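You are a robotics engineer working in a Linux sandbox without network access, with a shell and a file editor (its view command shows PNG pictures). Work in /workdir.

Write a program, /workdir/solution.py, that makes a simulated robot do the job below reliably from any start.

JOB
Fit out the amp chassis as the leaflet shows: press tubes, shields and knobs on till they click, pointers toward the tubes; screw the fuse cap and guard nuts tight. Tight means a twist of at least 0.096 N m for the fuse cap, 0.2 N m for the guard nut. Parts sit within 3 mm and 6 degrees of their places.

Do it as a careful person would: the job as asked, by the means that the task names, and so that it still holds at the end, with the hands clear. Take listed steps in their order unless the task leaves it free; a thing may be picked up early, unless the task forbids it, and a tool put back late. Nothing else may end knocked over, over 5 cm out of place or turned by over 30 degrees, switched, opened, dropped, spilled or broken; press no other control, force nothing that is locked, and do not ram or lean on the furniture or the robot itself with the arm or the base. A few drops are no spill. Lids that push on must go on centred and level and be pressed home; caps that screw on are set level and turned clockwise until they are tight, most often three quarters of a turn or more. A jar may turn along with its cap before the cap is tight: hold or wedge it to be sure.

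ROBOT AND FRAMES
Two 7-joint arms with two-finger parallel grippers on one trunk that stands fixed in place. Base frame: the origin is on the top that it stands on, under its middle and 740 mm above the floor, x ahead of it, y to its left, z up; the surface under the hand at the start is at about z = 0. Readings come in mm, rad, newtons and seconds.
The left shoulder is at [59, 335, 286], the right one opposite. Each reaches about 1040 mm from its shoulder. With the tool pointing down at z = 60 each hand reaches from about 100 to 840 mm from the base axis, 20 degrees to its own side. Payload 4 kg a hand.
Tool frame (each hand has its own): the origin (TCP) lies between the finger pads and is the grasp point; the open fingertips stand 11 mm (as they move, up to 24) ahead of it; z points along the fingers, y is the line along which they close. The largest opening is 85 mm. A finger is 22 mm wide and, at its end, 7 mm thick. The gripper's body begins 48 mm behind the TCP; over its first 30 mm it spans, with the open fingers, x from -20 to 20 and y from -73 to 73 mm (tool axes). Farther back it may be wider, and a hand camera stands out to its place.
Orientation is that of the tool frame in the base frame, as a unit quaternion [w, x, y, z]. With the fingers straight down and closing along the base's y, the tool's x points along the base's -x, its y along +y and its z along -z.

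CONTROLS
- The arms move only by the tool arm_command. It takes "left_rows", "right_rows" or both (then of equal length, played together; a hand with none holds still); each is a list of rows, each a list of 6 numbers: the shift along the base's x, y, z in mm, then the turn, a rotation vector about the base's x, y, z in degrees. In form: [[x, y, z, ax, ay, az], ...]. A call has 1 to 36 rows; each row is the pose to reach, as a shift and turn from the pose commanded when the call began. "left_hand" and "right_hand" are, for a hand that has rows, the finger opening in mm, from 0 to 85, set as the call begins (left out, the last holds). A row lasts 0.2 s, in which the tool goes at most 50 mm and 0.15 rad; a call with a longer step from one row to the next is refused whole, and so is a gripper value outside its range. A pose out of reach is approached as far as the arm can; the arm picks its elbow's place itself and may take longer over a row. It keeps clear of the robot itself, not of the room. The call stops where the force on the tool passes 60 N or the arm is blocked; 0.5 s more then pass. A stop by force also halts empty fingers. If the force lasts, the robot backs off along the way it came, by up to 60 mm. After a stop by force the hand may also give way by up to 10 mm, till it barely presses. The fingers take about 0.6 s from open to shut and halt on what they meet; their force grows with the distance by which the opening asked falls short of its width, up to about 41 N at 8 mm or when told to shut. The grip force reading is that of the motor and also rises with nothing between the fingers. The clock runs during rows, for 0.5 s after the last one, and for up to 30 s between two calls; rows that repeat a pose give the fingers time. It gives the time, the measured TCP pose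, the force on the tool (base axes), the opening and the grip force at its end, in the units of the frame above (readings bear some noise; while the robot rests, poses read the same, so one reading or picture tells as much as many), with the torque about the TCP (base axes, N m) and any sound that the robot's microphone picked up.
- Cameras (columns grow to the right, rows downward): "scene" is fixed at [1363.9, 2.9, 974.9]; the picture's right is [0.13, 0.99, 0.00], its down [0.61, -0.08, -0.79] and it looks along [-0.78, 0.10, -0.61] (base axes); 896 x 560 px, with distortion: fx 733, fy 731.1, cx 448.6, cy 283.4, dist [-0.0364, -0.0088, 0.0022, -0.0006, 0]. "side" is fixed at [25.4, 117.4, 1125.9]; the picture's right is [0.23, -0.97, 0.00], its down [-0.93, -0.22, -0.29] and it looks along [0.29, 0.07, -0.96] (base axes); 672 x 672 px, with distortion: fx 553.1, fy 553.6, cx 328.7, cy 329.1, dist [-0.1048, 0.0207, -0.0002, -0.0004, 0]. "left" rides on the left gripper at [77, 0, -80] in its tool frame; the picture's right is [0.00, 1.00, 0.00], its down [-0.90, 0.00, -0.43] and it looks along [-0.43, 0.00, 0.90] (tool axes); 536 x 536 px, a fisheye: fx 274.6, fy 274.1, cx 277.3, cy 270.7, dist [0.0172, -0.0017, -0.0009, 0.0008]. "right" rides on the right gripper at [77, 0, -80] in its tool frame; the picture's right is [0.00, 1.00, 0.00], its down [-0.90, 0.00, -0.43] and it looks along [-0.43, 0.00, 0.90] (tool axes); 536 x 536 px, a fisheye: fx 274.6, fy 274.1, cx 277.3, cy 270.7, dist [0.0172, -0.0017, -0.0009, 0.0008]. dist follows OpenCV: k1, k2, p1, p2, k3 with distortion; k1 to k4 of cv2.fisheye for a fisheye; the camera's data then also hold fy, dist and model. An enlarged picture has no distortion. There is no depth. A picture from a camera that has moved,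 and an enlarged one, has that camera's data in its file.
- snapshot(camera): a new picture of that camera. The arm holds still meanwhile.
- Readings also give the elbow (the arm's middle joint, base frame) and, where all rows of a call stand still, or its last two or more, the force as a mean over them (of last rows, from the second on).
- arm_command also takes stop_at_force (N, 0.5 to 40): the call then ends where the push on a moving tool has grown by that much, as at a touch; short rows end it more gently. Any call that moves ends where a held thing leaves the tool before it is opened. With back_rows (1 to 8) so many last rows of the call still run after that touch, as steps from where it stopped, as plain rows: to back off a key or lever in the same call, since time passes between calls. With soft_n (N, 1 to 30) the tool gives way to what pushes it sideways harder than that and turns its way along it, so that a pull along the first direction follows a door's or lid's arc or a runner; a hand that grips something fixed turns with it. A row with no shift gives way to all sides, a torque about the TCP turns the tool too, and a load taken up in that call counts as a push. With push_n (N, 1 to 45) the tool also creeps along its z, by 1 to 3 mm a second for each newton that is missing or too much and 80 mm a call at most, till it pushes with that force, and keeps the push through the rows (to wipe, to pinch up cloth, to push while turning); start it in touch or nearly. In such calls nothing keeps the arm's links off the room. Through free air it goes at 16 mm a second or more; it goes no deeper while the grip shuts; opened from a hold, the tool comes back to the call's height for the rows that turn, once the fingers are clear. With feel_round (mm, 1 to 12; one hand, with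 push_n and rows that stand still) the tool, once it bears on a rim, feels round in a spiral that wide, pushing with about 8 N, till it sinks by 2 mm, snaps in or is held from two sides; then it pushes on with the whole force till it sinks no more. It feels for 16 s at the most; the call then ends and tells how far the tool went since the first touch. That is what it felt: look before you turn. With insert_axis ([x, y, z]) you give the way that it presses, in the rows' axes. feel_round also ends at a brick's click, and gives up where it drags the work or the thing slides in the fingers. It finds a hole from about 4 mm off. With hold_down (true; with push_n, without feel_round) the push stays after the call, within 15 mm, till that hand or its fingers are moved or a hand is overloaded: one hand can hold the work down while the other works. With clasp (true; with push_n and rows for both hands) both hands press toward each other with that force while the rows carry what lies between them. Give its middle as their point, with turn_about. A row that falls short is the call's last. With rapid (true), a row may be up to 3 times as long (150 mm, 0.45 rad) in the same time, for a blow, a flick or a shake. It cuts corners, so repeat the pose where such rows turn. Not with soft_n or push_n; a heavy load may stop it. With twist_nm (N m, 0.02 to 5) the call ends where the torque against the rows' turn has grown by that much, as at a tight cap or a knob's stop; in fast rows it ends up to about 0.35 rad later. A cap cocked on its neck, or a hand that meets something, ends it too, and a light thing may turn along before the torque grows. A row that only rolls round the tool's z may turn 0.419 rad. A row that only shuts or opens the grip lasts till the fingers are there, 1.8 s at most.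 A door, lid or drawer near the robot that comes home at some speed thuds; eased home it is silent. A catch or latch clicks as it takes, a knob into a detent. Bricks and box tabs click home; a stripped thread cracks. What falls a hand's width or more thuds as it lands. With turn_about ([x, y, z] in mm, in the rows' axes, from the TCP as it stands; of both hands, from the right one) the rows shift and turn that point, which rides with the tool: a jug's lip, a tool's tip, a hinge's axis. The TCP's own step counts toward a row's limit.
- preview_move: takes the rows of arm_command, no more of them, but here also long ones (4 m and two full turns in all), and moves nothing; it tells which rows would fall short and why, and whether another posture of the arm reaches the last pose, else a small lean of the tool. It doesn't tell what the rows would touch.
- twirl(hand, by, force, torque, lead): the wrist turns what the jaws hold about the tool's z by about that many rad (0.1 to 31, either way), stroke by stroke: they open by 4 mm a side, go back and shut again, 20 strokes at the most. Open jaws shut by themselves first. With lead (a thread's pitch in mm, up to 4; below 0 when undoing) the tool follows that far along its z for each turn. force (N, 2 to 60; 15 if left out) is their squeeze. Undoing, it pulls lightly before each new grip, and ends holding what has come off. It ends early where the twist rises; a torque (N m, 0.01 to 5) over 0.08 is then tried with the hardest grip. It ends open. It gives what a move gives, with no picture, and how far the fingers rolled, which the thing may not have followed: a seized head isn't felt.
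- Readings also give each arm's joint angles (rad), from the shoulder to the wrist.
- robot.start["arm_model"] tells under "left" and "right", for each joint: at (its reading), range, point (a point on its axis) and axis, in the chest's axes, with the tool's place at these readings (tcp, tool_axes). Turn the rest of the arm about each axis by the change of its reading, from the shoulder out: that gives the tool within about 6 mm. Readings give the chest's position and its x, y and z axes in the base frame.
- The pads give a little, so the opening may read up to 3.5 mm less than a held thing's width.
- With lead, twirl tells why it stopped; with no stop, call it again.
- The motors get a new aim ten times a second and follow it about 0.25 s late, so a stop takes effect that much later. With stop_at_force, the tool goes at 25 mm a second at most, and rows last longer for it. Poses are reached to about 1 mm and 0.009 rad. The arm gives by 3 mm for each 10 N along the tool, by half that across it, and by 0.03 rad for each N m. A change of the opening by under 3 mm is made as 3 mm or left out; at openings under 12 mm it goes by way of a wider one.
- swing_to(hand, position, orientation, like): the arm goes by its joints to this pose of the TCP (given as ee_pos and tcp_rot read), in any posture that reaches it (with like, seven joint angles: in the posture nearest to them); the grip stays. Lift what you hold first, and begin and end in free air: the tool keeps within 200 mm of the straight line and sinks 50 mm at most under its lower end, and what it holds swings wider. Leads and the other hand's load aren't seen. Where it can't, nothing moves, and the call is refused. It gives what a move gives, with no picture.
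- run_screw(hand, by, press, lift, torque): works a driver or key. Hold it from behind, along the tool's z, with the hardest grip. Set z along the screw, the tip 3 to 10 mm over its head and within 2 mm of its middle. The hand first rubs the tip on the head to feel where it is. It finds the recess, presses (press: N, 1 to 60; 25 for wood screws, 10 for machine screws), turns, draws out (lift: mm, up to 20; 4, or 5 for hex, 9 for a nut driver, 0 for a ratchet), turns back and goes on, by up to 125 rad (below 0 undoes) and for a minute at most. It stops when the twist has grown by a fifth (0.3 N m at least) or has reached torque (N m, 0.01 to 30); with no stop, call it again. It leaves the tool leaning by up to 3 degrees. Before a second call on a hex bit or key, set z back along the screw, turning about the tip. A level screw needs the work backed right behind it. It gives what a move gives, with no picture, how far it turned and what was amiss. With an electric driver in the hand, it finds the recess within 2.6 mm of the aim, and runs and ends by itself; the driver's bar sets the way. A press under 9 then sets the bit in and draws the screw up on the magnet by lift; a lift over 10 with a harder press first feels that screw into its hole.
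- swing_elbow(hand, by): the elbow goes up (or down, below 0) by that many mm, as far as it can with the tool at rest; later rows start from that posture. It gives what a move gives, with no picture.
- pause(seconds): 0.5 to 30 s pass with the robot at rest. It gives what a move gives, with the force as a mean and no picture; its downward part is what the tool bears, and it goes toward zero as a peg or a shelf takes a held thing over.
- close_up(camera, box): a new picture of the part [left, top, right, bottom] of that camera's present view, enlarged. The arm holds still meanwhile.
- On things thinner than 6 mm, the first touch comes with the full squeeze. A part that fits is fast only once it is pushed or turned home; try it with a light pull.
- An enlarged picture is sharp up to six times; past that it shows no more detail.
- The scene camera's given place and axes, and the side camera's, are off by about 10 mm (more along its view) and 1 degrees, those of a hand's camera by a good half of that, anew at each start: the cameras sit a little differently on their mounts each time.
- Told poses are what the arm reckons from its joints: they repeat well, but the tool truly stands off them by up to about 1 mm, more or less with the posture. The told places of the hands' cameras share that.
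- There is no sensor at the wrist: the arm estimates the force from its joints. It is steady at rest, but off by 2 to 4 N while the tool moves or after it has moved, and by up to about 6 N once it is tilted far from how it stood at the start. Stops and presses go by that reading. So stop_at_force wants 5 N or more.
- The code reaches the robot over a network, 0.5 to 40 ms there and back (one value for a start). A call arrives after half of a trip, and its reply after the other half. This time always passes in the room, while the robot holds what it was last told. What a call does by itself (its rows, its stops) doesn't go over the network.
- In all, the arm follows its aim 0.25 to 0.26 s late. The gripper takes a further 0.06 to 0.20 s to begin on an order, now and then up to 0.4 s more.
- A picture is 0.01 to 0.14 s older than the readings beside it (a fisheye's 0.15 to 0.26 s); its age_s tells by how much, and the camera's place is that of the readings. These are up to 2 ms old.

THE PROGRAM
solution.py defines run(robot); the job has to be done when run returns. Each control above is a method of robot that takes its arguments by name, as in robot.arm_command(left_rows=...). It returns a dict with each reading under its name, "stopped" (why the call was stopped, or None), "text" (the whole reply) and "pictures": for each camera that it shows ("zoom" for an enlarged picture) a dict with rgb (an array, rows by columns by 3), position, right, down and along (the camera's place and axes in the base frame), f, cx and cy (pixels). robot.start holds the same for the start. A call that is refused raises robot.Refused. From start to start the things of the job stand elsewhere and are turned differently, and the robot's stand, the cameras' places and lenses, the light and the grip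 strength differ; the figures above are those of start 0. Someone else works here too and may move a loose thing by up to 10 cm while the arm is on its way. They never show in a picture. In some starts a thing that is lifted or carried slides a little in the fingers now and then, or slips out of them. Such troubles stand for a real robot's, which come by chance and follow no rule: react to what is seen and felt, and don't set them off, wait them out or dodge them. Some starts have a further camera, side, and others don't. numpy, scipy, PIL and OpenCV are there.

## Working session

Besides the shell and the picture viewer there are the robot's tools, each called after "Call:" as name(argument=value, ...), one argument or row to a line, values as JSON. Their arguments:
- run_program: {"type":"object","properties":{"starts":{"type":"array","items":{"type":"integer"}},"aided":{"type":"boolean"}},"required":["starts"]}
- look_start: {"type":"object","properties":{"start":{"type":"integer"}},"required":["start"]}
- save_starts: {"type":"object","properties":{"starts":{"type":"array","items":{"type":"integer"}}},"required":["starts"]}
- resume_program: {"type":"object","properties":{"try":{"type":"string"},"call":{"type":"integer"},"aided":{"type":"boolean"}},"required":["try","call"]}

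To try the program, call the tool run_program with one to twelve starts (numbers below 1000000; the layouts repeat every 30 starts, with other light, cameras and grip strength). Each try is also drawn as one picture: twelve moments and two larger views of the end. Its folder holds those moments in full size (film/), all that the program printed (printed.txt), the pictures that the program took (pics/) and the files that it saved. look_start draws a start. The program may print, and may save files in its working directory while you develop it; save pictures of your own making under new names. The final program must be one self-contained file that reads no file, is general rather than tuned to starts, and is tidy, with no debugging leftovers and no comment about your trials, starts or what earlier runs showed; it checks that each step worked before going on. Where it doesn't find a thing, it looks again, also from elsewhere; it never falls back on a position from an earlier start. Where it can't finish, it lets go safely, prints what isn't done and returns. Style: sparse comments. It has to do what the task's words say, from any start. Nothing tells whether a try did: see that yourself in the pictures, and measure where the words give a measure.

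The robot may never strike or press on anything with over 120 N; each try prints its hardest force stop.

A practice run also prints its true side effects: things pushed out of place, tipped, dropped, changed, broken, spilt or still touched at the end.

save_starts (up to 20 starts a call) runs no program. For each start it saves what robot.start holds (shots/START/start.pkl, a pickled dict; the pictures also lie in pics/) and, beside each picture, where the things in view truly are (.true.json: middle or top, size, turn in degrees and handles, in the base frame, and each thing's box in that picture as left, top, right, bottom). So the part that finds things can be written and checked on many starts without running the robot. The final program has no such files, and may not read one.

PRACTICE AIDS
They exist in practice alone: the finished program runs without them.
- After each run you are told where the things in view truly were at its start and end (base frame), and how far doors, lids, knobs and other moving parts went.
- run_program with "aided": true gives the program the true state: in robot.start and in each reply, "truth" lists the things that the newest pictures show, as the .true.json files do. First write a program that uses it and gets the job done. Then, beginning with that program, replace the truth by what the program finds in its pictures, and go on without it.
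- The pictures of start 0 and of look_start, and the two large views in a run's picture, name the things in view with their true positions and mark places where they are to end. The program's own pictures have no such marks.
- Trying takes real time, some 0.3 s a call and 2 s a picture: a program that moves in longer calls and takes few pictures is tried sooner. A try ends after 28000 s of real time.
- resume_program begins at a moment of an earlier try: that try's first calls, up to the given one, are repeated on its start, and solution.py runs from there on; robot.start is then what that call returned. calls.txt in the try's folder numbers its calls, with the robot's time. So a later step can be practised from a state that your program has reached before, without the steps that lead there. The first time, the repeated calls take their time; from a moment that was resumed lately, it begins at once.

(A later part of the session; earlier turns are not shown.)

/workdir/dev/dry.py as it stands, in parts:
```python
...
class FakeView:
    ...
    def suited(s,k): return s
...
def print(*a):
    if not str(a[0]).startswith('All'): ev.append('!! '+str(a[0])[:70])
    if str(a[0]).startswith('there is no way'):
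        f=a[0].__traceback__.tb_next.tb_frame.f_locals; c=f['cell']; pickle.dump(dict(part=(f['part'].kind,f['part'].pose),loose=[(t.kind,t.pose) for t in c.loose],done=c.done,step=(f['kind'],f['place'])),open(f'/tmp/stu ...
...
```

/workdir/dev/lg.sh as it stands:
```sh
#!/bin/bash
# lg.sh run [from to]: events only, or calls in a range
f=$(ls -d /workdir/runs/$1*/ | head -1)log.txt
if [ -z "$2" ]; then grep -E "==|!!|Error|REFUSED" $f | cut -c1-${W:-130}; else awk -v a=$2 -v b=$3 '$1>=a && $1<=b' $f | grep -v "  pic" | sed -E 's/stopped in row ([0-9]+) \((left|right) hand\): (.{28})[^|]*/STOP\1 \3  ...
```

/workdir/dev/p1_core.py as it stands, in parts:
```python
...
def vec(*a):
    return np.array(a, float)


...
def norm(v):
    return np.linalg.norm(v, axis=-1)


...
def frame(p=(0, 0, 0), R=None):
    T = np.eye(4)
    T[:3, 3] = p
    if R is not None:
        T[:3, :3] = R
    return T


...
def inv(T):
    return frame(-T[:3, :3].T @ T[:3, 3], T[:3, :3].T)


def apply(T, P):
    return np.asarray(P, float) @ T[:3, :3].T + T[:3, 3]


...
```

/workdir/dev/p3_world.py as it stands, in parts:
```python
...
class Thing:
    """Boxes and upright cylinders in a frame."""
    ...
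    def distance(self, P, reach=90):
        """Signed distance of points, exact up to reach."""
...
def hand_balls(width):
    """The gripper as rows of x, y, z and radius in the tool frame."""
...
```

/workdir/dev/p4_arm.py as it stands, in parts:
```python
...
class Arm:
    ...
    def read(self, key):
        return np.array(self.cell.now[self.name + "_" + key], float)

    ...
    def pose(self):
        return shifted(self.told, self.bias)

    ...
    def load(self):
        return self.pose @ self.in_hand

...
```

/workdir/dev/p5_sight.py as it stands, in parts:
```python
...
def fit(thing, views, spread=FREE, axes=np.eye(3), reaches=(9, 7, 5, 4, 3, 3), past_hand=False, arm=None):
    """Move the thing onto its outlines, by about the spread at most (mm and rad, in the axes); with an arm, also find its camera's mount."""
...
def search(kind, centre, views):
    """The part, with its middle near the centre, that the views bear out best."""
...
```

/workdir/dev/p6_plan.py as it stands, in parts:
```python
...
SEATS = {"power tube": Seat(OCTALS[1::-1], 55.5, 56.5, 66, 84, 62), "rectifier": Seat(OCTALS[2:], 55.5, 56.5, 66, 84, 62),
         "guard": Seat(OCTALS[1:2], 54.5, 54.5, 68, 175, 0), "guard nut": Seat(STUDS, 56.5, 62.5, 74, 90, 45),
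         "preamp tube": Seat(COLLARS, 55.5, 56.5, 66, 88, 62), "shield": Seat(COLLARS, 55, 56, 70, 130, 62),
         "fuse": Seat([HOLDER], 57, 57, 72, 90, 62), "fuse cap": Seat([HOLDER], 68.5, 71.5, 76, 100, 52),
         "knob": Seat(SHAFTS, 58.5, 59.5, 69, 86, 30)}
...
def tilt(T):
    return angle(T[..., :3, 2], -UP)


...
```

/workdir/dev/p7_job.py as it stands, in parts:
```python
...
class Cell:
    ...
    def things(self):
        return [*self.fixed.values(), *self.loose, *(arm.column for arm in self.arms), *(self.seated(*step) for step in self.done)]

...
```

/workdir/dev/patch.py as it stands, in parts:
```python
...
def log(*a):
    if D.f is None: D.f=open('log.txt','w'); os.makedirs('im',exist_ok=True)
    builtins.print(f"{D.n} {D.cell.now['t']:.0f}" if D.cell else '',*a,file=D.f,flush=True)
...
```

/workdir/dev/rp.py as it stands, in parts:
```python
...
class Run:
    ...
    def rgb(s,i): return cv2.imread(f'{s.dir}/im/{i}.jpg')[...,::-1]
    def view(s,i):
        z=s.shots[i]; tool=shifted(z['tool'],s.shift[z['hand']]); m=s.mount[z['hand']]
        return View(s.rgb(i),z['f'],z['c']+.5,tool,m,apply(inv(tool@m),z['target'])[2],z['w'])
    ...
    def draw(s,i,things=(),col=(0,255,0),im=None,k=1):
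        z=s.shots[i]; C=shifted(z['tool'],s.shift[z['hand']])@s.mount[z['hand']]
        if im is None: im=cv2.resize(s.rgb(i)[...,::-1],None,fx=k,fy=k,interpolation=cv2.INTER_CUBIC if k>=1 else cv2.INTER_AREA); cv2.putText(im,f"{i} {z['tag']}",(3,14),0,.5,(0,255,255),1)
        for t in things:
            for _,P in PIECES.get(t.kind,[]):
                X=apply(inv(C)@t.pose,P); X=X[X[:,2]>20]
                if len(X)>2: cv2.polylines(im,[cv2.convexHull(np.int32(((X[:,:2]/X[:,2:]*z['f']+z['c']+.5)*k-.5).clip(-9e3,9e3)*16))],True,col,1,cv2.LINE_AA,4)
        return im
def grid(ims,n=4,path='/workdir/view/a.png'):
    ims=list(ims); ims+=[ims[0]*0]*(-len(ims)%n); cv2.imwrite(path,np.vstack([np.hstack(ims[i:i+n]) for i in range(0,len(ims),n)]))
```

```bash
cd /workdir; for s in 6 7 9; do grep -B3 -A1 -E "stopped on its way" runs/017_start$s/log.txt | tr -s ' ' | cut -c1-260; done; python3 -c "
import pickle
s=pickle.load(open('shots/2/start.pkl','rb'))
print(s['arm_model']['right'])"
```

```text
858 1896 swing l inspect look [119.8 114.6 127.5] d [-0.3 0.3 0.1] F [ 2. 1. -1.5] Mz0.11 w40.5 
859 1896 pic 162 inspect
860 1903 swing l inspect look [484.2 284.4 570. ] d [ 0.1 0.1 -0.2] F [ 0.2 1.3 -1.6] Mz-0.09 w40.5 
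860 1903 !! the left arm stopped on its way
860 1903 == install shield (-16, 165)
132 281 REFUSED swing_to swing_to was refused: it found no way there; nothing moved [-0.2 -0.6 0.2 0.9 2.6 0.5 -0.9]
133 284 swing l [ 190.2 651.9 1103.7] d [-0.1 -0.8 0.1] F [ 1.5 0.9 -3.8] Mz0.05 w28.4 | [ 192.4 671.1 1111.8] t69.9 err[ 1.4 -1.9 1.8] dt-0.1 
134 289 swing l [-204.7 424.2 1213. ] d [ 0.8 -0.5 -0.1] F [ 1.3 1.3 -3.2] Mz-0.07 w28.4 | [-213.4 434. 1229.3] t97.7 err[ 1.6 -2. 1.3] dt-0.3 
134 289 !! the left arm stopped on its way
135 291 arm_c l run recover [-204.7 424.7 1242.7] d [ 0.8 -0. -0.4] F [ 0.9 2.1 -4.2] Mz0.01 w28.4 | [-213.4 434.6 1259. ] t97.6 err[ 1.6 -2.4 1. ] dt-0.4 
826 1855 swing r look [ 399.1 -821.5 589.7] d [0.4 0.6 0.7] F [-0.9 -4.6 -1.1] Mz0.32 w33.6 
827 1858 swing r look [ 483.9 -656.9 963.5] d [ 0.5 0.3 -0.1] F [-0.3 -3.4 -1.5] Mz0.65 w33.6 
828 1862 swing r look [ 155.4 -468.2 1163.5] d [-0.1 -0.1 -0.1] F [-1.6 -3.1 -2.4] Mz0.16 w33.6 
828 1862 !! the right arm stopped on its way
828 1862 == install guard nut (58, -60)
--
1094 2544 swing l look make_way [132.2 687.9 403. ] d [0.2 0.6 0.1] F [-0.5 -3.5 -1.3] Mz-0.24 w46.7 
1095 2548 swing r sweep look [ 538.7 -698.8 842.9] d [ 0.4 -0.1 0.1] F [-0.6 -2.9 -1.2] Mz0.60 w33.6 
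1096 2553 swing r sweep look [ 144.1 -501.7 1172.9] d [-0.3 0.8 -0.4] F [-0.5 -1.8 -1.4] Mz0.21 w33.6 
1096 2553 !! the right arm stopped on its way
1096 2553 == install guard nut (58, -60)
{'at': [0.81367, 0.38258, -0.00559, 1.41441, 0.00175, 1.34286, 2.32059], 'range': [[-3.05433, 3.05433], [-2.19911, 2.19911], [-3.05433, 3.05433], [0.03491, 2.53073], [-3.05433, 3.05433], [-2.04204, 2.04204], [-3.05433, 3.05433]], 'point': [[60.0, -330.0, -128.3], [63.9, -333.7, 0.0], [122.5, -281.0, 195.2], [171.8, -219.6, 390.4], [305.8, -66.8, 343.7], [376.1, 8.8, 319.9], [376.1, 9.1, 152.5]], 'axis': [[0.0, 0.0, 1.0], [-0.7268, 0.6869, 0.0], [-0.2564, -0.2713, -0.9277], [-0.7303, 0.6831, 0.0021], [-0.6653, -0.7121, 0.2242], [-0.7306, 0.6828, 0.0005], [-0.0008, -0.0016, 1.0]], 'slides': [False, False, False, False, False, False, False], 'tcp': [376.3, 9.4, 10.4], 'tool_axes': [[-1.0, 0.0018, -0.0008], [0.0018, 1.0, 0.0016], [0.0008, 0.0016, -1.0]]}
```

```bash
cd /workdir; cat dev/rp.py; W=150 dev/lg.sh 017_start3 | sed -n '/^6[2-9][0-9] /,/^7[0-9][0-9] /p' | head -24; grep -A2 "== pick" runs/017_start3/log.txt | awk '$1>630 && $1<700' | head -3 | cut -c1-150;  awk '$1>630 && $1<680' runs/017_start3/log.txt | grep "pic " | tr -s ' \n' ' '
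```

```text
# offline replay of dev runs: R=Run('015_start1'); R.view(i)
import os,sys,glob,pickle; os.environ['OPENBLAS_NUM_THREADS']='1'; sys.path.insert(0,'/workdir/dev')
for _p in ('p1_core','p2_cam','p3_world','p5_sight','p4_arm','p6_plan','p7_job'): exec(compile(open(f'/workdir/dev/{_p}.py').read(),_p,'exec'))
np.set_printoptions(precision=1,suppress=True,linewidth=170)
def use(net):
    global weights
    P=pickle.load(open('/workdir/'+net,'rb')); W=[(P[2*i].reshape(k*k,-1,n).astype('f4'),P[2*i+1].astype('f4')) for i,(_,k,n) in enumerate(NETWORK)]
    weights=lambda:W
use(os.environ.get('NET','net2.pkl'))
class Run:
    def __init__(s,name):
        s.dir=sorted(glob.glob(f'/workdir/runs/{name}'))[0]; s.__dict__.update(pickle.load(open(s.dir+'/shots.pkl','rb')))
        s.things={k:Thing(k,T) for k,T in s.fixed.items() if k!='unseen'}
    def rgb(s,i): return cv2.imread(f'{s.dir}/im/{i}.jpg')[...,::-1]
    def view(s,i):
        z=s.shots[i]; tool=shifted(z['tool'],s.shift[z['hand']]); m=s.mount[z['hand']]
        return View(s.rgb(i),z['f'],z['c']+.5,tool,m,apply(inv(tool@m),z['target'])[2],z['w'])
    def tagged(s,*tags): return [i for i,z in enumerate(s.shots) if z['tag'] in tags]
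    def draw(s,i,things=(),col=(0,255,0),im=None,k=1):
        z=s.shots[i]; C=shifted(z['tool'],s.shift[z['hand']])@s.mount[z['hand']]
        if im is None: im=cv2.resize(s.rgb(i)[...,::-1],None,fx=k,fy=k,interpolation=cv2.INTER_CUBIC if k>=1 else cv2.INTER_AREA); cv2.putText(im,f"{i} {z['tag']}",(3,14),0,.5,(0,255,255),1)
        for t in things:
            for _,P in PIECES.get(t.kind,[]):
                X=apply(inv(C)@t.pose,P); X=X[X[:,2]>20]
                if len(X)>2: cv2.polylines(im,[cv2.convexHull(np.int32(((X[:,:2]/X[:,2:]*z['f']+z['c']+.5)*k-.5).clip(-9e3,9e3)*16))],True,col,1,cv2.LINE_AA,4)
        return im
def grid(ims,n=4,path='/workdir/view/a.png'):
    ims=list(ims); ims+=[ims[0]*0]*(-len(ims)%n); cv2.imwrite(path,np.vstack([np.hstack(ims[i:i+n]) for i in range(0,len(ims),n)]))
625 1324 == closer preamp tube [343.2 194.8  10.4] -> [342.6 195.4  10.4] t90.0 err[ 0.6 -0.6  0.4] dt-1.0 s0.63
625 1324 == relocate preamp tube
625 1324 == relocated False
625 1324 == push preamp tube ('left', array([387.5, 196.1,  31.7]), array([-32.1,   7.5,   0. ]), np.False_)
631 1345 == install preamp tube (-16, 165)
638 1358 == closer preamp tube [310.5 203.2  10.4] -> [317.4 198.5  10.4] t90.0 err[ 1.4 -0.5  0.4] dt-1.0 s0.71
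638 1358 == relocate preamp tube
638 1358 == pick left slant180 w59.0 open73.0 tilt38 cost6.3 hold [ 4.  29.5 15.3]
641 1364 !! the preamp tube is not where it was
641 1364 == install preamp tube (-16, 165)
648 1383 == closer preamp tube [317.4 198.5  10.4] -> [316.3 198.5  10.4] t90.0 err[ 0.3 -0.5  0.4] dt-1.0 s0.65
648 1383 == relocate preamp tube
648 1383 == pick left slant180 w59.0 open73.0 tilt38 cost7.0 hold [ 4.  29.5 15.3]
652 1394 !! the preamp tube is not where it was
652 1394 == install preamp tube (-16, 165)
661 1418 == closer preamp tube [316.3 198.5  10.4] -> [316.1 198.6  10.4] t90.0 err[ 0.1 -0.4  0.4] dt-1.0 s0.65
661 1418 == relocate preamp tube
661 1418 == pick left slant180 w59.0 open73.0 tilt30 cost6.1 hold [ 4.  29.5 15.3]
665 1430 !! the preamp tube is not where it was
665 1430 == install preamp tube (-16, 165)
673 1450 == closer preamp tube [316.1 198.5  10.4] -> [316.  198.9  10.4] t90.0 err[-0.  -0.1  0.4] dt-1.0 s0.67
673 1450 == relocate preamp tube
673 1450 == pick left slant180 w59.0 open73.0 tilt30 cost5.2 hold [ 4.  29.5 15.3]
677 1463 !! the preamp tube is not where it was
638 1358 == pick left slant180 w59.0 open73.0 tilt38 cost6.3 hold [ 4.  29.5 15.3]
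639 1362    arm_c l pick grip [320.9 201.5 121.7] d [ 0.3  0.5 -0.3] F [ 0.3 -0.6  0.7] Mz0.11 w73.2  
640 1364    swing l relocate pick [327.2 240.3  72.7] d [0.1 0.3 0.1] F [ 1.   1.3 -1.4] Mz0.05 w73.2  
633 1347 pic 98 inspect 635 1353 pic 99 inspect 638 1358 pic 100 inspect 641 1364 pic 101 pick 643 1367 pic 102 inspect 645 1373 pic 103 inspect 648 1383 pic 104 inspect 652 1394 pic 105 pick 654 1397 pic 106 inspect 656 1402 pic 107 inspect 661 1418 pic 108 inspect 665 1430 pic 109 pick 667 1432 pic 110 inspect 669 1438 pic 111 inspect 673 1450 pic 112 inspect 677 1463 pic 113 pick 679 1465 pic 114 inspect 
```

```bash
cd /workdir; cat > /tmp/a.py <<'E'
exec(open('/workdir/dev/rp.py').read())
import re
ims=[]
for s in range(1,11):
    R=Run(f'017_start{s}'); L=open(R.dir+'/log.txt').read().split('\n'); seen=0
    for j,l in enumerate(L):
        if 'not where it was' in l and seen<3:
            i=int(re.search(r'pic (\d+)',L[j-1]).group(1)); z=R.shots[i]; seen+=1
            k,T,su=min(z['loose'],key=lambda p:norm(Thing(p[0],p[1]).middle-z['target']))
            p=Thing(k,T); v=R.view(i).suited(k); im=R.draw(i,[p],k=320/len(R.rgb(i)))
            fit(p,[v],vec(0.3, 0.3, 0.01, 1e-4, 1e-4, 0.005), reaches=(5, 4, 3)); print(s,i,k,round(p.sureness,2),p.pose[:3,3]-T[:3,3])
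            ims.append(im)
grid(ims,4)
E
python3 /tmp/a.py
```

```text
2 48 power tube 0.22 [-0.2  0.  -0. ]
2 92 guard nut 0.2 [-0.1  0.1  0. ]
2 110 preamp tube 0.23 [-0.   0.1  0. ]
3 101 preamp tube 0.01 [ 0.  0. -0.]
3 105 preamp tube 0.01 [-0. -0.  0.]
3 109 preamp tube 0.22 [ 0.  -0.1  0. ]
4 122 fuse 0.27 [ 0.  0. -0.]
8 42 power tube 0.19 [-0.1 -0.   0. ]
8 130 shield 0.2 [ 0.   0.1 -0. ]
10 42 power tube 0.2 [-0. -0. -0.]
```

View /workdir/view/a.png

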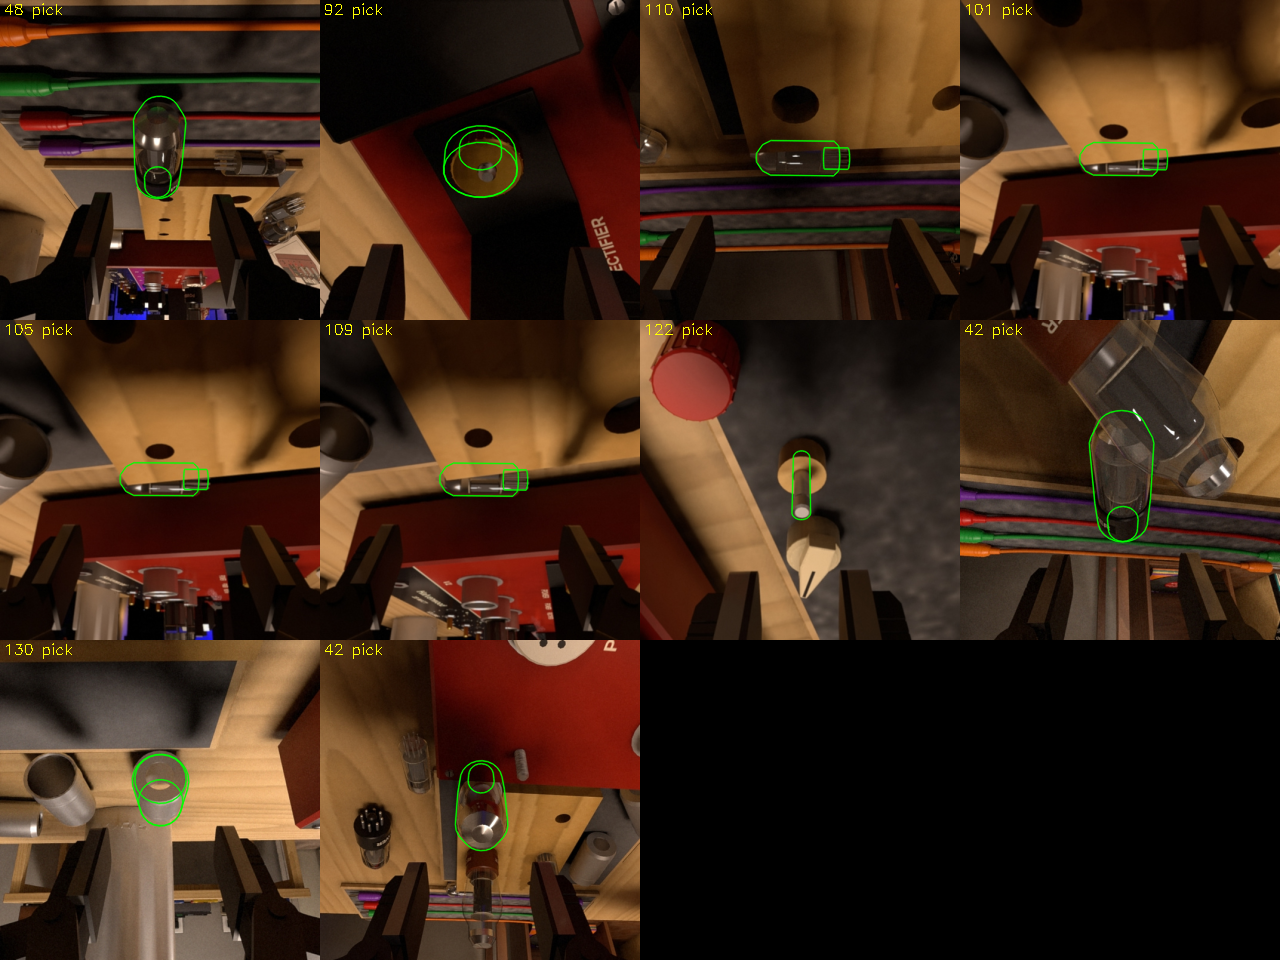

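```bash
cd /workdir; cat dev/pack.py; cat dev/train.py; ls -la *.pkl dev/*.pkl | awk '{print $5,$9}' | tr '\n' ' '
```

```text
# packs pictures + outlines for training
exec(open('/workdir/dev/mos.py').read().split("if __name__=='__main__':\n    n=")[0])
BALL=np.vstack([ring(np.cos(a),12,np.sin(a)) for a in np.radians([-60,-30,0,30,60])]+[UP,-UP]); LI={l:i for i,l in enumerate(LAYERS)}
PARTCH=[LI[l] for l in('power','rectifier','preamp','shield','nut','cap','fuse','knob','foot','top','core')]
WEIGHT={'power tube':1.2,'rectifier':2,'preamp tube':1.3,'shield':1,'guard nut':1.5,'fuse cap':2.5,'fuse':2,'knob':1.5,'guard':1}
def hull(v,W):
    W=W[(W-v.pose[:3,3])@v.pose[:3,2]>20]
    if len(W)<3: return None
    h=cv2.convexHull(v.project(W).astype('f4'))
    if h[:,0].max(0).min()<-20 or h[:,0].min(0).max()>556: return None
    h=cv2.approxPolyDP(h,.12,True)[:,0]
    return h if len(h)>2 else None
def item(v,things,knobs_known=True):
    hm=hand_mask(v); eye=v.pose[:3,3]; polys=[]; ign=[]; spots=[]
    block=[Thing(t['kind'],t['pose']) for t in things if t['kind'] in('chassis','leaflet') and t['pose'] is not None]+[Thing('trunk',np.eye(4))]+[Thing('c',frame((59,y,0)),[post(0,330,46)]) for y in(-335,335)]
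    def seen(P,held=False):
        uv=v.project(P); ok=v.inside(uv,0)&((P-eye)@v.pose[:3,2]>20)
        if not held: ok&=pixels(hm,uv)>0
        R=P[:,None]+unit(eye-P)[:,None]*np.minimum(np.linspace(8,330,50)[:,None],norm(eye-P)[:,None,None])
        for b in block: ok&=b.distance(R,1).min(1)>0
        return ok
    def spot(P,w,small=0):
        z=(P-eye)@v.pose[:3,2]; spots.append((*v.project(P),z/v.f,w,small))
    for t in things:
        k=t['kind']
        if 'span' in t and not t['span'][0]<=v.i<t['span'][1]: continue
        if t['pose'] is None:
            h=hull(v,t['c']+BALL*(t.get('r') or np.hypot(LEN[k]/2,RAD[k])+6))
            if h is not None: ign.append((PARTCH+([LI['guard'],LI['flange']] if k=='guard' else []),h))
            continue
        part=k in LEN and k!='guard'; vis=1; held=t.get('held',False)
        if part:
            mid=apply(t['pose'],(0,0,LEN[k]/2)); vis=seen(apply(t['pose'],lathe(*[(z,RAD[k]*.6) for z in np.linspace(.1,.9,4)*LEN[k]])[::6]),held).mean()*t.get('vis',1)
            if vis>.3: spot(mid,WEIGHT[k]*t.get('w',1),LEN[k]<40)
            h=hull(v,mid+BALL*5)
            if h is not None and t.get('vis',1): (polys if vis>.12 else ign).append((LI['core'],h))
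            if held:
                h=hull(v,apply(t['pose'],lathe((-8,RAD[k]+10),(LEN[k]+8,RAD[k]+10))))
                if h is not None: ign.append((-1,h))
        if not t.get('vis',1): continue
        for l,P in PIECES[k]:
            W=apply(t['pose'],P); h=hull(v,W)
            if h is None: continue
            (polys if vis>.12 else ign).append((LI[l],h))
            if held and k=='guard': ign.append((-1,h))
            if not part:
                for p in W[np.random.choice(len(W),2)]:
                    if seen((p+UP*12)[None],held)[0]: spot(p,{'socket':.1,'guard':.7,'flange':.5,'block':.3}.get(l,.15)*t.get('w',1),l=='socket')
    if not knobs_known:
        CH=things[0]['pose']; c=CH[:3,3]; h=hull(v,plate(-260,300,-560,-200,15)+c)
        if h is not None: ign.append((-2,h))
    for _ in range(3): spots.append((*np.random.uniform((30,30),(500,400)),(eye[2]-20)/v.f,.25,1))
    rgb=v.rgb
    return dict(jpg=cv2.imencode('.jpg',rgb,[cv2.IMWRITE_JPEG_QUALITY,96,cv2.IMWRITE_JPEG_SAMPLING_FACTOR,cv2.IMWRITE_JPEG_SAMPLING_FACTOR_444])[1],hand=hm.sum(0).astype('i2'),polys=polys,ign=ign,spots=np.array(spots),path=v.path)
if __name__=='__main__':
    SC=pickle.load(open('/workdir/dev/scenes.pkl','rb')); out=[]
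    VP=pickle.load(open('/workdir/dev/vposes.pkl','rb')) if os.path.exists('/workdir/dev/vposes.pkl') else {}
    for d in RUNS:
        for v in views(d):
            if d in VP: v.pose=VP[d][v.i]
            for t in SC[d]:
                if t.get('est'): t['pose']=None; t['r']=27
            out.append(item(v,SC[d],len({tuple(t['c']) for t in SC[d] if t['kind']=='knob'})>=3))
    pickle.dump(out,open('/workdir/data_a.pkl','wb')); print(len(out))
# usage: train.py out steps lr init|- procs quant data...
import sys; sys.path.insert(0,'/workdir/dev')
from nn import *
import pickle,time,multiprocessing as mp
cv2.setNumThreads(1)
WD=float(os.environ.get('WD',.03)); S=160; G=S//4; NC=19; TAU=2.
LAYERS='power foot rectifier preamp shield top nut cap fuse knob guard flange deck socket felt block bin leaflet core'.split(); LI={l:i for i,l in enumerate(LAYERS)}
CW=np.array([2,2,2,2.5,2,2,2.5,2.5,3,2.5,1.4,1.4,.5,2,.6,.8,.4,.5,2],'f4'); KN=[9,1,5,18]; FINE=np.array([l in 'foot top nut cap fuse knob socket core'.split() for l in LAYERS])*.8+.2
SPR=[s for f in sorted(glob.glob('/workdir/sprites*.pkl')) for s in pickle.load(open(f,'rb'))]; SMALL=[s for s in SPR if s['kind'] in('knob','guard nut','fuse cap','fuse')]; LARGE=[s for s in SPR if s['kind'] not in('knob','guard nut','fuse cap','fuse')]; PS=float(os.environ.get('PS',.65))
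cx=np.arange(G)*4+1.5; CELL=np.stack([*np.meshgrid(cx,cx),np.ones((G,G))],0).reshape(3,-1).astype('f4')
NOISE=np.random.default_rng(0).normal(size=(S+200,S+200,3)).astype('f4')
def sdf(h,A):
    p=h@A[:,:2].T+A[:,2]
    if (p.max(0)<-16).any() or (p.min(0)>S+16).any(): return None
    e=np.roll(p,-1,0)-p; n=e[:,::-1]*(1,-1)/(np.hypot(*e.T)[:,None]+1e-9); d=(n*p).sum(1); s=np.sign((d-n@p.mean(0)).sum())
    return ((s*np.column_stack([n,-d])).astype('f4')@CELL).max(0)
def crop(it,img,rng,aug=True):
    sp=it['spots']; u,v,mm,_,small=sp[rng.choice(len(sp),p=sp[:,3]/sp[:,3].sum())]
    if rng.random()<.17: u,v=rng.uniform(40,496,2); mm=sp[-1,2]; small=1
    fine=small and mm<.8 and rng.random()<.55; s=(.47 if fine else .85)*np.exp(np.clip(rng.normal()*.16,-.4,.4)); z=np.clip(mm/s,.2,1.75); s=mm/z
    a=rng.uniform(0,2*np.pi); R=z*np.array([[np.cos(a),-np.sin(a)],[np.sin(a),np.cos(a)]])*[1,rng.choice([1,1,-1])]
    A=np.column_stack([R,S/2+rng.uniform(-38,38,2)-R@(u,v)])
    if z<.7:
        k=min(z*1.25,1); n=int(round(536*k)); k=n/536; img=cv2.resize(img,(n,n),interpolation=cv2.INTER_AREA); B=np.column_stack([R/k,A[:,2]+R@np.full(2,.5/k-.5)])
    else: B=A
    x=cv2.warpAffine(img,B,(S,S),flags=cv2.INTER_LINEAR,borderMode=cv2.BORDER_REPLICATE).astype('f4')/255
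    sd=np.full((NC,G*G),99,'f4'); ok=np.ones((NC,G*G),'f4')
    for c,h in it['polys']:
        d=sdf(h,A)
        if d is not None: np.minimum(sd[c],d,out=sd[c])
    uv=cv2.invertAffineTransform(A)@CELL; ins=((uv>-1)&(uv<536)).all(0); free=uv[1]<it['hand'][np.clip(uv[0],0,535).astype(int)]; hold=np.zeros(G*G,bool)
    for _ in range(rng.integers(1,4) if aug and rng.random()<PS else 0):
        pool=SMALL if fine or rng.random()<.45 else LARGE; o=pool[rng.integers(len(pool))]; k=o['mm']/s*np.exp(rng.normal()*.05); a=rng.uniform(0,2*np.pi); Q=k*np.array([[np.cos(a),-np.sin(a)],[np.sin(a),np.cos(a)]])*[1,rng.choice([1,1,-1])]
        near=np.minimum(sd[:10].min(0),sd[10]+10); room=rng.uniform(.5,1.1)*(15 if pool is SMALL else 30)/s
        cells=np.nonzero((near>room)&free&ins&(abs(CELL[:2]-S/2).max(0)<S/2-12))[0]
        if not len(cells): continue
        Q=np.column_stack([Q,CELL[:2,rng.choice(cells)]+rng.uniform(-2,2,2)-Q@o['mid']]); im=cv2.imdecode(o['png'],-1).astype('f4')/255; im[...,:3]*=2*im[...,:3]
        im=cv2.warpAffine(cv2.GaussianBlur(im,(0,0),rng.uniform(.3,.75)/k),Q,(S,S)); g=np.float32(rng.uniform(1.45,2.2)); al=im[...,3]
        sh=cv2.GaussianBlur(cv2.warpAffine(al,np.float32([[1,0,rng.normal()*2.5/s],[0,1,rng.normal()*2.5/s]]),(S,S)),(0,0),rng.uniform(1.2,3.5)/s)*np.float32(rng.uniform(0,.85))
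        if rng.random()<.3: sh=np.maximum(sh,cv2.GaussianBlur(cv2.warpAffine(al,np.float32([[1,0,rng.normal()*10/s],[0,1,rng.normal()*10/s]]),(S,S)),(0,0),1)*np.float32(rng.uniform(.1,.5)))
        x=cv2.pow(cv2.pow(x,float(g))*((1-al)*(1-sh))[...,None]+im[...,:3]*np.float32(np.exp(rng.normal()*.3-.05)),float(1/g))
        for l,h in o['polys']:
            d=sdf(h,Q)
            if d is not None: np.minimum(sd[LI[l]],d,out=sd[LI[l]])
    if aug:
        if rng.random()<.3: x=cv2.GaussianBlur(x,(0,0),rng.uniform(.4,1.1))
        elif rng.random()<.15: x=x+(x-cv2.GaussianBlur(x,(0,0),1.))*rng.uniform(.3,1)
        sat=np.exp(rng.normal()*.14); M=(np.eye(3)*sat+(1-sat)/3+rng.normal(size=(3,3))*.015)*np.exp(rng.normal()*.28+rng.normal(size=(3,1))*.07)
        x=cv2.transform(x,M.astype('f4'))
        if rng.random()<.3: x*=cv2.resize(np.exp(rng.normal(size=(4,4))*.25).astype('f4'),(S,S),interpolation=cv2.INTER_CUBIC)[...,None]
        if rng.random()<.5: i,j=rng.integers(200,size=2); x+=NOISE[i:i+S,j:j+S]*np.float32(rng.uniform(0,.02))
        if rng.random()<.12:
            q=cv2.boxPoints(((*rng.uniform(20,S-20,2),),(rng.uniform(10,32),rng.uniform(40,200)),rng.uniform(0,180))); cv2.fillConvexPoly(x,q.astype('i4'),(rng.uniform(.02,.14)*vec3).tolist())
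    x=cv2.pow(np.clip(x,0,1),.5*np.exp(rng.normal()*.1*aug))*np.float32(4)-np.float32(2)
    for c,h in it['ign']:
        d=sdf(h,A)
        if d is None: continue
        if c==-1: hold|=d<0
        elif c==-2: ok[KN]*=(d>0)|(sd[:10].min(0)<8)
        else: ok[c]*=d>5
    ok*=ins; ok*=free|(sd>10)|(hold&(np.arange(NC)[:,None]<(12 if it.get('held') else 0))|hold&(np.arange(NC)[:,None]==18))
    w=ok*(.2+np.exp(-(np.minimum(abs(sd),30)/7)**2))*(CW*FINE if fine else CW).astype('f4')[:,None]
    if not ins.all(): x*=cv2.resize(cv2.dilate(ins.reshape(G,G).astype('u1'),None),(S,S),interpolation=cv2.INTER_NEAREST)[...,None]
    return x,(1/(1+np.exp(np.clip(sd/TAU,-20,20)))).T.reshape(G,G,NC),w.T.reshape(G,G,NC)
vec3=np.array([1,.9,.8])
_W={}
def pick(D,rng):
    if id(D) not in _W: _W[id(D)]=np.cumsum([it['spots'][:,3].sum()**.8 for it in D])
    w=_W[id(D)]; return np.searchsorted(w,rng.random()*w[-1])
def batch(D,rng,n,aug=True):
    out=[]
    for _ in range(n//2):
        Dk=D[rng.integers(len(D))]; it=Dk[pick(Dk,rng)]; img=cv2.imdecode(it['jpg'],1); out+=[crop(it,img,rng,aug) for _ in range(2)]
    return [np.ascontiguousarray(np.array(a,'f4')) for a in zip(*out)]
def ns(g):
    t=g.shape[0]>g.shape[1]; X=(g.T if t else g)/(np.linalg.norm(g)+1e-12)
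    for _ in range(5): A=X@X.T; X=3.4445*X+(-4.775*A+2.0315*A@A)@X
    return X.T if t else X
def quant(w,q):
    step=np.float32(w.std()/q*(.25 if w.size<3000 else 1)); return np.clip(np.round(w/step),-127,127),step
def loss(y,t,w):
    p=1/(1+np.exp(-np.clip(y,-25,25))); e=np.float32(1e-6); return p,(w*(t*np.log((t+e)/(p+e))+(1-t)*np.log((1-t+e)/(1-p+e)))).sum((0,1,2))/len(y)
def rot(g,Q): return (Q[0].T@(Q[1].T@(g@Q[2])).reshape(len(g),-1)).reshape(g.shape)
def worker(k,P,D,steps,lr,out,q):
    rng=np.random.default_rng(int(time.time())+k*7919); m=[0*p for p in P]; v=[0*p for p in P]; acc=0; na=0; t0=time.time(); gm=None; ST={}; B1=.95
    for it in range(steps):
        Q=[p if not q or p.ndim==1 else np.multiply(*quant(p,q)) for p in P]; gs=None
        for _ in range(2):
            x,t,w=batch(D,rng,4); tape=[]; y=forward(Q,x,tape)
            if it%10==0: p,l=loss(y,t,w); acc=acc+l; na+=1
            else: p=1/(1+np.exp(-np.clip(y,-25,25)))
            g=backward(Q,tape,(p-t)*w); gs=g if gs is None else [a+b for a,b in zip(gs,g)]
        gn=np.sqrt(sum(float((g*g).sum()) for g in gs)); gm=gn if gm is None else .98*gm+.02*min(gn,2*gm); c=np.float32(min(1,1.3*gm/gn)/gm)
        f=np.float32(lr*min(1,(it+1)/100,(1-it/steps)/.6+.005))
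        b2=np.float32(.995)
        for i,p in enumerate(P):
            g=sym(i,gs[i])*c
            if p.ndim==1:
                m[i]=B1*m[i]+(1-B1)*g; v[i]=b2*v[i]+(1-b2)*g*g; p-=2*f*m[i]/(np.sqrt(v[i]/(1-b2**(it+1)))+1e-9); continue
            n=p.shape[1]; cols=np.array([j for j in range(n) if j<8 or n<20 or j%4==0]); g=np.ascontiguousarray(g[:,cols]).reshape(PLAN[i//2][1]**2,-1,len(cols)); o=ST.setdefault(i,dict(C=[0,0,0],m=0*g,v=0*g))
            if 'Q' in o:
                r=rot(g,o['Q']); o['m']=np.float32(B1)*o['m']+np.float32(1-B1)*r; o['v']=b2*o['v']+(1-b2)*r*r
                u=rot(o['m']/(np.sqrt(o['v']/(1-b2**it))+np.float32(1e-5*np.sqrt(o['v'].max())+1e-12)),[q.T for q in o['Q']]).reshape(-1,len(cols))
                if 't' not in o: o['t']=TIES[i].reshape(p.shape)[:,cols].ravel(); o['n']=np.bincount(o['t'])
                u=(np.bincount(o['t'],u.ravel())/o['n']).astype('f4')[TIES[i]].reshape(p.shape)
                p-=f*(u*np.float32(3 if i==len(P)-2 else min(1,(250/len(p))**.5))+np.float32(WD)*p)
            for a in range(3): M=np.moveaxis(g,a,0).reshape(g.shape[a],-1); o['C'][a]=b2*o['C'][a]+M@M.T
            if 'Q' not in o or (it<60 and it%5==0) or (it+i)%30==0:
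                Q2=[np.ascontiguousarray(np.linalg.eigh(M.astype('f8'))[1],'f4') for M in o['C']]
                if 'Q' in o: T=[a.T@b for a,b in zip(o['Q'],Q2)]; o['m']=rot(o['m'],T); o['v']=rot(o['v'],[t*t for t in T])
                o['Q']=Q2
        if k==0 and (it%500==499 or it==steps-1):
            print(it,round(time.time()-t0),round(acc.sum()/na,1),(acc/na).round(1).tolist().__repr__() if 0 else ' '.join(f'{a:.1f}' for a in acc/na),flush=True); acc=0; na=0; pickle.dump([p.copy() for p in P],open(out,'wb'))
if __name__=='__main__':
    out,steps,lr,ini,procs,q=sys.argv[1:7]; cache={f:pickle.load(open(f,'rb')) for f in set(sys.argv[7:])}; D=[cache[f] for f in sys.argv[7:]]
    P0=init() if ini=='-' else pickle.load(open(ini,'rb')); P=[]
    for p in P0: a=np.frombuffer(mp.RawArray('f',p.size),'f4').reshape(p.shape); a[:]=p; P.append(a)
    ps=[mp.get_context('fork').Process(target=worker,args=(k,P,D,int(steps),float(lr),out,float(q))) for k in range(int(procs))]
    [p.start() for p in ps]; [p.join() for p in ps]; pickle.dump([p.copy() for p in P],open(out,'wb'))
275747258 data_a.pkl 802 dev/az.pkl 58781 dev/db0.pkl 58815 dev/db1.pkl 25447 dev/fix.pkl 457 dev/mount0.pkl 2202 dev/poses0.pkl 169008 dev/scenes.pkl 141235 dev/scenes_old.pkl 526 dev/shapes.pkl 1528470 net0.pkl 1528470 net1.pkl 1528762 net1b.pkl 1528762 net2.pkl 34550618 sprites1.pkl 34906581 sprites2.pkl 
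```

```bash
cd /workdir; W=190 dev/lg.sh 017_start8 584 592; echo; W=190 dev/lg.sh 017_start2 722 732; echo; W=190 dev/lg.sh 017_start2 915 922; echo;  W=190 dev/lg.sh 017_start2 234 240
```

```text
584 1243 swing l relocate pick [389. 267.1 144.3] d [ 0.2 -0.4 0.1] F [-0.1 0.4 -2.4] Mz0.22 w72.9 
585 1244 swing l relocate pick [388.4 267.5 83.5] d [-0.4 0. -0.7] F [1.2 0.7 0.1] Mz0.33 w72.9 
587 1245 l relocate pick [388.3 264.5 69.1] d [-0.1 0.7 -0.6] F [1.6 1.2 1. ] Mz0.14 w72.9 
588 1248 l relocate pick [387.6 252.2 26. ] d [ 0.2 -0. -0.2] F [-0.5 1.2 -0.6] Mz0.20 w72.9 
589 1250 l pick grip [388.1 253. 29.6] d [0.7 0.8 3.4] F [-0.1 1.5 6.2] Mz0.16 w55.4 
590 1251 l let_go grip [388. 252.5 29.7] d [0.6 0.3 3.5] F [ 0.7 0.7 -1. ] Mz0.36 w73.7 
591 1253 l pick let_go [388.5 267.5 84.1] d [-0.3 -0.2 -0.1] F [ 0. 1.8 -2.9] Mz0.10 w73.7 
591 1253 !! the fingers missed the preamp tube
591 1253 == install preamp tube (-16, 105)
592 1255 swing l inspect look [402.6 300.2 110.1] d [-0.3 0.2 -0.4] F [-1.1 0.5 -1.5] Mz0.23 w73.7 

722 1529 swing r insert bring [ 313.9 -148.9 462.7] d [-0.1 -0.4 -0. ] F [-1.7 1.5 0.2] Mz0.11 w20.7 | [ 303.3 -161.2 451. ] t62.7 err[ 0.3 -0.2 -0. ] dt0.7 
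723 1534 swing r insert bring [241. 121. 170.9] d [-0.3 0.6 -0.2] F [0.8 2.7 2.5] Mz-0.32 w20.7 | [259.3 116. 177.3] t0.1 err[1.3 0. 1.3] dt-0.9 
724 1535 swing r insert bring [241.4 120.7 111. ] d [ 0.1 0.3 -0.1] F [1.8 2.4 1.6] Mz-0.34 w20.7 | [259.7 115.7 117.4] t0.1 err[1.7 0.7 0.4] dt0.1 
726 1538 r insert sink [240.6 120.6 94.6] d [-0.7 0.2 18. ] F [-0.7 2.8 3.3] Mz-0.25 w20.7 STOP11 the force on the tool change | [258.9 115.6 101. ] t0.1 err[0.9 0.6 1. ] dt0.1 
727 1539 r insert sink [240.6 120.6 94.6] d [-0.7 0.2 18. ] F [-1.4 2.9 1.5] Mz-0.22 w20.7 STOP3 the force on the tool change | [258.9 115.6 101. ] t0.1 err[0.9 0.6 1. ] dt0.1 
728 1550 r install insert [236.2 121.4 92.2] d [-4.4 0.8 -2.4] F [1.1 2.7 1.8] Mz-0.19 w20.7 STOP3 it sank and bears again, or | [254.4 116.2 98.9] t1.3 err[1.4 0.2 0.9] dt-1.7 
728 1550 TEXT ["right joints allow a turn about the tool's z of: [3.491, -2.793]", 'the right tool went since the first touch: [-4.5, 0.8, -2.4]', 'STOP3 it sank and bears again, or 
729 1551 r insert sink [236.2 121.4 92.2] d [ 0. 0. 15.6] F [-0.3 2.8 1.4] Mz-0.24 w20.7 STOP3 the force on the tool change | [254.4 116.2 98.9] t1.3 err[1.4 0.2 0.9] dt-1.7 
730 1552 r insert sink [236.2 121.4 92.2] d [ 0. 0. 15.6] F [0.7 1.9 2.6] Mz-0.17 w20.7 STOP3 the force on the tool change | [254.4 116.2 98.9] t1.3 err[1.4 0.2 0.9] dt-1.7 
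731 1554 r install insert [236.4 121.2 110.8] d [ 0.2 -0.2 -0. ] F [0.9 3.5 0.5] Mz-0.56 w20.7 | [254.6 116. 117.5] t1.2 err[ 1.6 -0. 0.5] dt-1.8 
731 1554 !! the preamp tube does not go into its seat
732 1555 r run recover [236.4 121.5 140.8] d [ 0.2 0.1 -0. ] F [ 0. 3.8 -1. ] Mz-0.67 w20.7 | [254.6 116.3 147.5] t1.2 err[1.6 0.3 0.5] dt-1.8 

915 1969 == closer shield [183.5 302. 15.9] -> [184.6 302. 15.9] t90.0 err[ 0.6 1. -0.1] dt-0.0 s0.64
915 1969 == relocate shield
915 1969 == pick left slant180 w62.5 open76.5 tilt53 cost5.4 hold [ 0. 31.3 14.5]
916 1973 l pick grip [190.8 374.6 230. ] d [-0.3 0. 0.2] F [ 2.3 -1.4 -1.3] Mz-0.28 w76.8 
917 1976 swing l relocate pick [190. 372.8 452.1] d [-0. -0.5 0.1] F [ 1.8 -1.3 0.7] Mz-0.14 w76.8 
918 1981 swing l relocate pick [186.4 360.9 61.5] d [ 0.3 -0.1 0.2] F [ 2.3 -0.3 -1.3] Mz-0.55 w76.8 
920 1982 l relocate pick [185.2 349.4 52.6] d [-0.4 -0.1 0.5] F [ 1.7 0.9 -1.9] Mz-0.50 w76.8 
921 1984 l relocate pick [185.2 331.9 39.1] d [ 0.6 18.1 14.4] F [ 2.6 2. -1.6] Mz-0.38 w76.8 
922 1986 l pick let_go [186.1 379.8 75.3] d [-0.6 0.3 -0.3] F [ 1.8 -1.5 0.2] Mz-0.49 w76.8 
922 1986 !! the fingers missed the shield
922 1986 == install shield (-16, 45)

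234 498 swing r install pick [ 455.9 -240.4 100.3] d [0.3 0.4 0.6] F [-1.8 -1. 0.5] Mz-0.05 w39.5 
236 499 r install pick [ 455.5 -241.4 85. ] d [-0.2 -0.5 0.3] F [-0.7 0.2 1.4] Mz0.09 w39.5 
237 503 r install pick [ 455.5 -241.1 39.8] d [-0.2 -0.2 0.1] F [-3.3 -0.9 0.5] Mz0.19 w39.5 
238 504 r pick grip [ 455.5 -241.1 39.8] d [-0.2 -0.2 0.1] F [-3.2 -0.9 0.4] Mz0.19 w14.4 
239 505 r let_go grip [ 455.5 -241.1 39.8] d [-0.2 -0.2 0.1] F [-3.2 -1. 0.5] Mz0.20 w39.5 
240 506 r pick let_go [ 456. -241.1 99.8] d [ 0.3 -0.2 0.1] F [-0.5 0. -0.6] Mz-0.20 w39.5 
240 506 !! the fingers missed the guard nut
240 506 == install guard nut (58, 184)
```

```bash
cd /workdir; W=200 dev/lg.sh 017_start2 | awk '$1>=225 && $1<=262'; awk '$1>=222 && $1<=236 || $1>=722 && $1<=728' runs/017_start2/log.txt | grep "pic " | tr -s ' \n' ' '; cat > /tmp/a.py <<'E'
exec(open('/workdir/dev/rp.py').read())
R=Run('017_start2'); ims=[]
for i,z in enumerate(R.shots):
    if 225<=z['call']<=236 or 724<=z['call']<=727:
        T=[Thing(k,T) for k,T,_ in z['loose']] if z['tag']=='pick' else [Thing(k,T) for k,T,_ in z['held']]+[R.things['chassis']] if z['held'] else []
        ims.append(R.draw(i,T,k=440/len(R.rgb(i))))
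grid(ims,3)
E
python3 /tmp/a.py
```

```text
225 481 == install guard nut (58, 184)
232 494 == closer guard nut [ 455.3 -241.5   14.6] -> [ 455.6 -240.8   14.6] t0.0 err[ 0.6  0.2 -0.4] dt0.0 s0.73
232 494 == pick right slant0 w25 open39 tilt0 cost2.3 hold [ 0.   0.  31.6]
240 506 !! the fingers missed the guard nut
240 506 == install guard nut (58, 184)
246 516 == closer guard nut [ 353.8 -268.4   14.6] -> [ 354.6 -267.6   14.6] t0.0 err[ 0.6  0.4 -0.4] dt0.0 s0.78
246 516 == pick right slant0 w25 open39 tilt0 cost2.1 hold [ 0.   0.  31.6]
260 545 == screw guard nut
225 481 pic 66 install 228 485 pic 67 inspect 230 489 pic 68 inspect 232 494 pic 69 inspect 235 498 pic 70 pick 725 1535 pic 106 insert 
```

View /workdir/view/a.png

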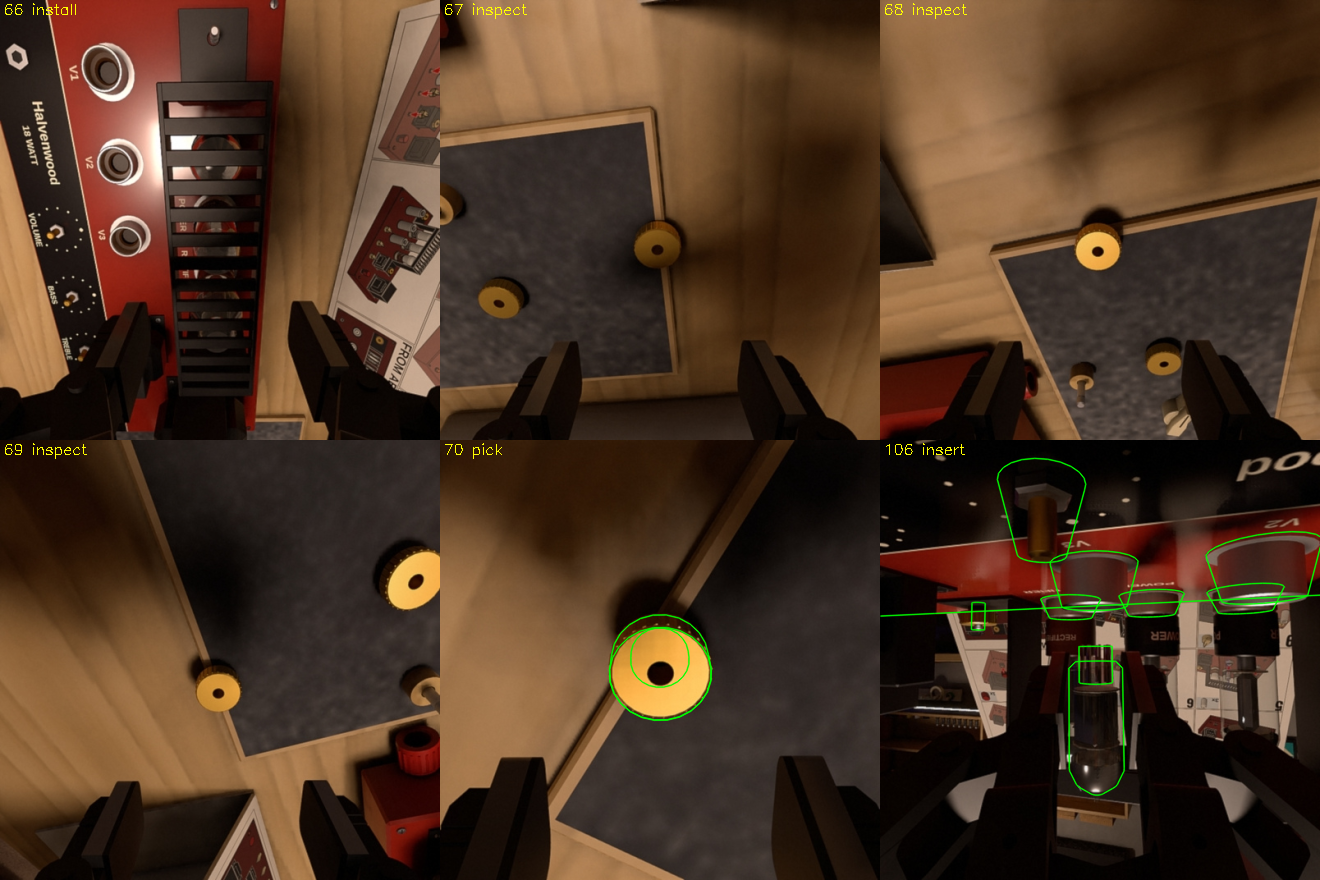

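```bash
cd /workdir; cat > /tmp/a.py <<'E'
exec(open('/workdir/dev/rp.py').read())
R=Run('017_start2'); z=R.shots[106]; T=z['arms'][1][0].copy(); print(T, tilt(T)); T[:3,3]=(240.6,120.6,94.6)
B=hand_balls(21); P=apply(T,B[:,:3]); things=list(R.things.values())+[Thing(k,T_) for k,T_,_ in z['loose']]+[Thing(k,R.fixed['chassis']@frame((*p,SEATS[k].home))) for k,p in z['done']]
for t in things:
    d=t.distance(P)-B[:,3]
    if d.min()<25: print(t.kind,d.min().round(1),B[d.argmin()],apply(inv(t.pose),P[d.argmin()]))
C=np.array(list(itertools.product((62,98),(-13,13),(-78,-116)))); print(apply(inv(R.fixed['chassis'])@T,C))
print([(t['name'],t['centre']) for t in R.shots[69]['truth'] if 'nut' in t['name']],[(t['name'],t['centre']) for t in R.shots[70]['truth'] if 'nut' in t['name']],[(t['name'],t['centre']) for t in R.shots[71]['truth'] if 'nut' in t['name']])
E
python3 /tmp/a.py; grep -h "" runs/017_start2/printed.txt | tail -5 | cut -c1-300
```

```text
[[ -0.5   0.3   0.8 241.4]
 [  0.1   1.   -0.2 120.7]
 [ -0.9   0.   -0.5 111. ]
 [  0.    0.    0.    1. ]] 59.90198400750471
chassis 0.9 [ 11.  -10.5  24.3   0. ] [-22.8  35.9  72.9]
[[-133.6   63.    80.1]
 [-165.4   71.5   99.1]
 [-126.9   88.1   80.1]
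 [-158.7   96.6   99.1]
 [-151.1   67.7   48.9]
 [-182.8   76.2   68. ]
 [-144.3   92.8   48.9]
 [-176.1  101.3   68. ]]
[('guard nut', [455.0, -241.0, 15.0]), ('guard nut', [354.0, -268.0, 15.0])] [('guard nut', [455.0, -241.0, 15.0]), ('guard nut', [354.0, -268.0, 15.0])] [('guard nut', [390.0, -222.0, 15.0]), ('guard nut', [354.0, -268.0, 15.0])]
Not done: shield, fuse, fuse cap, knob, knob, knob 3072.9
```

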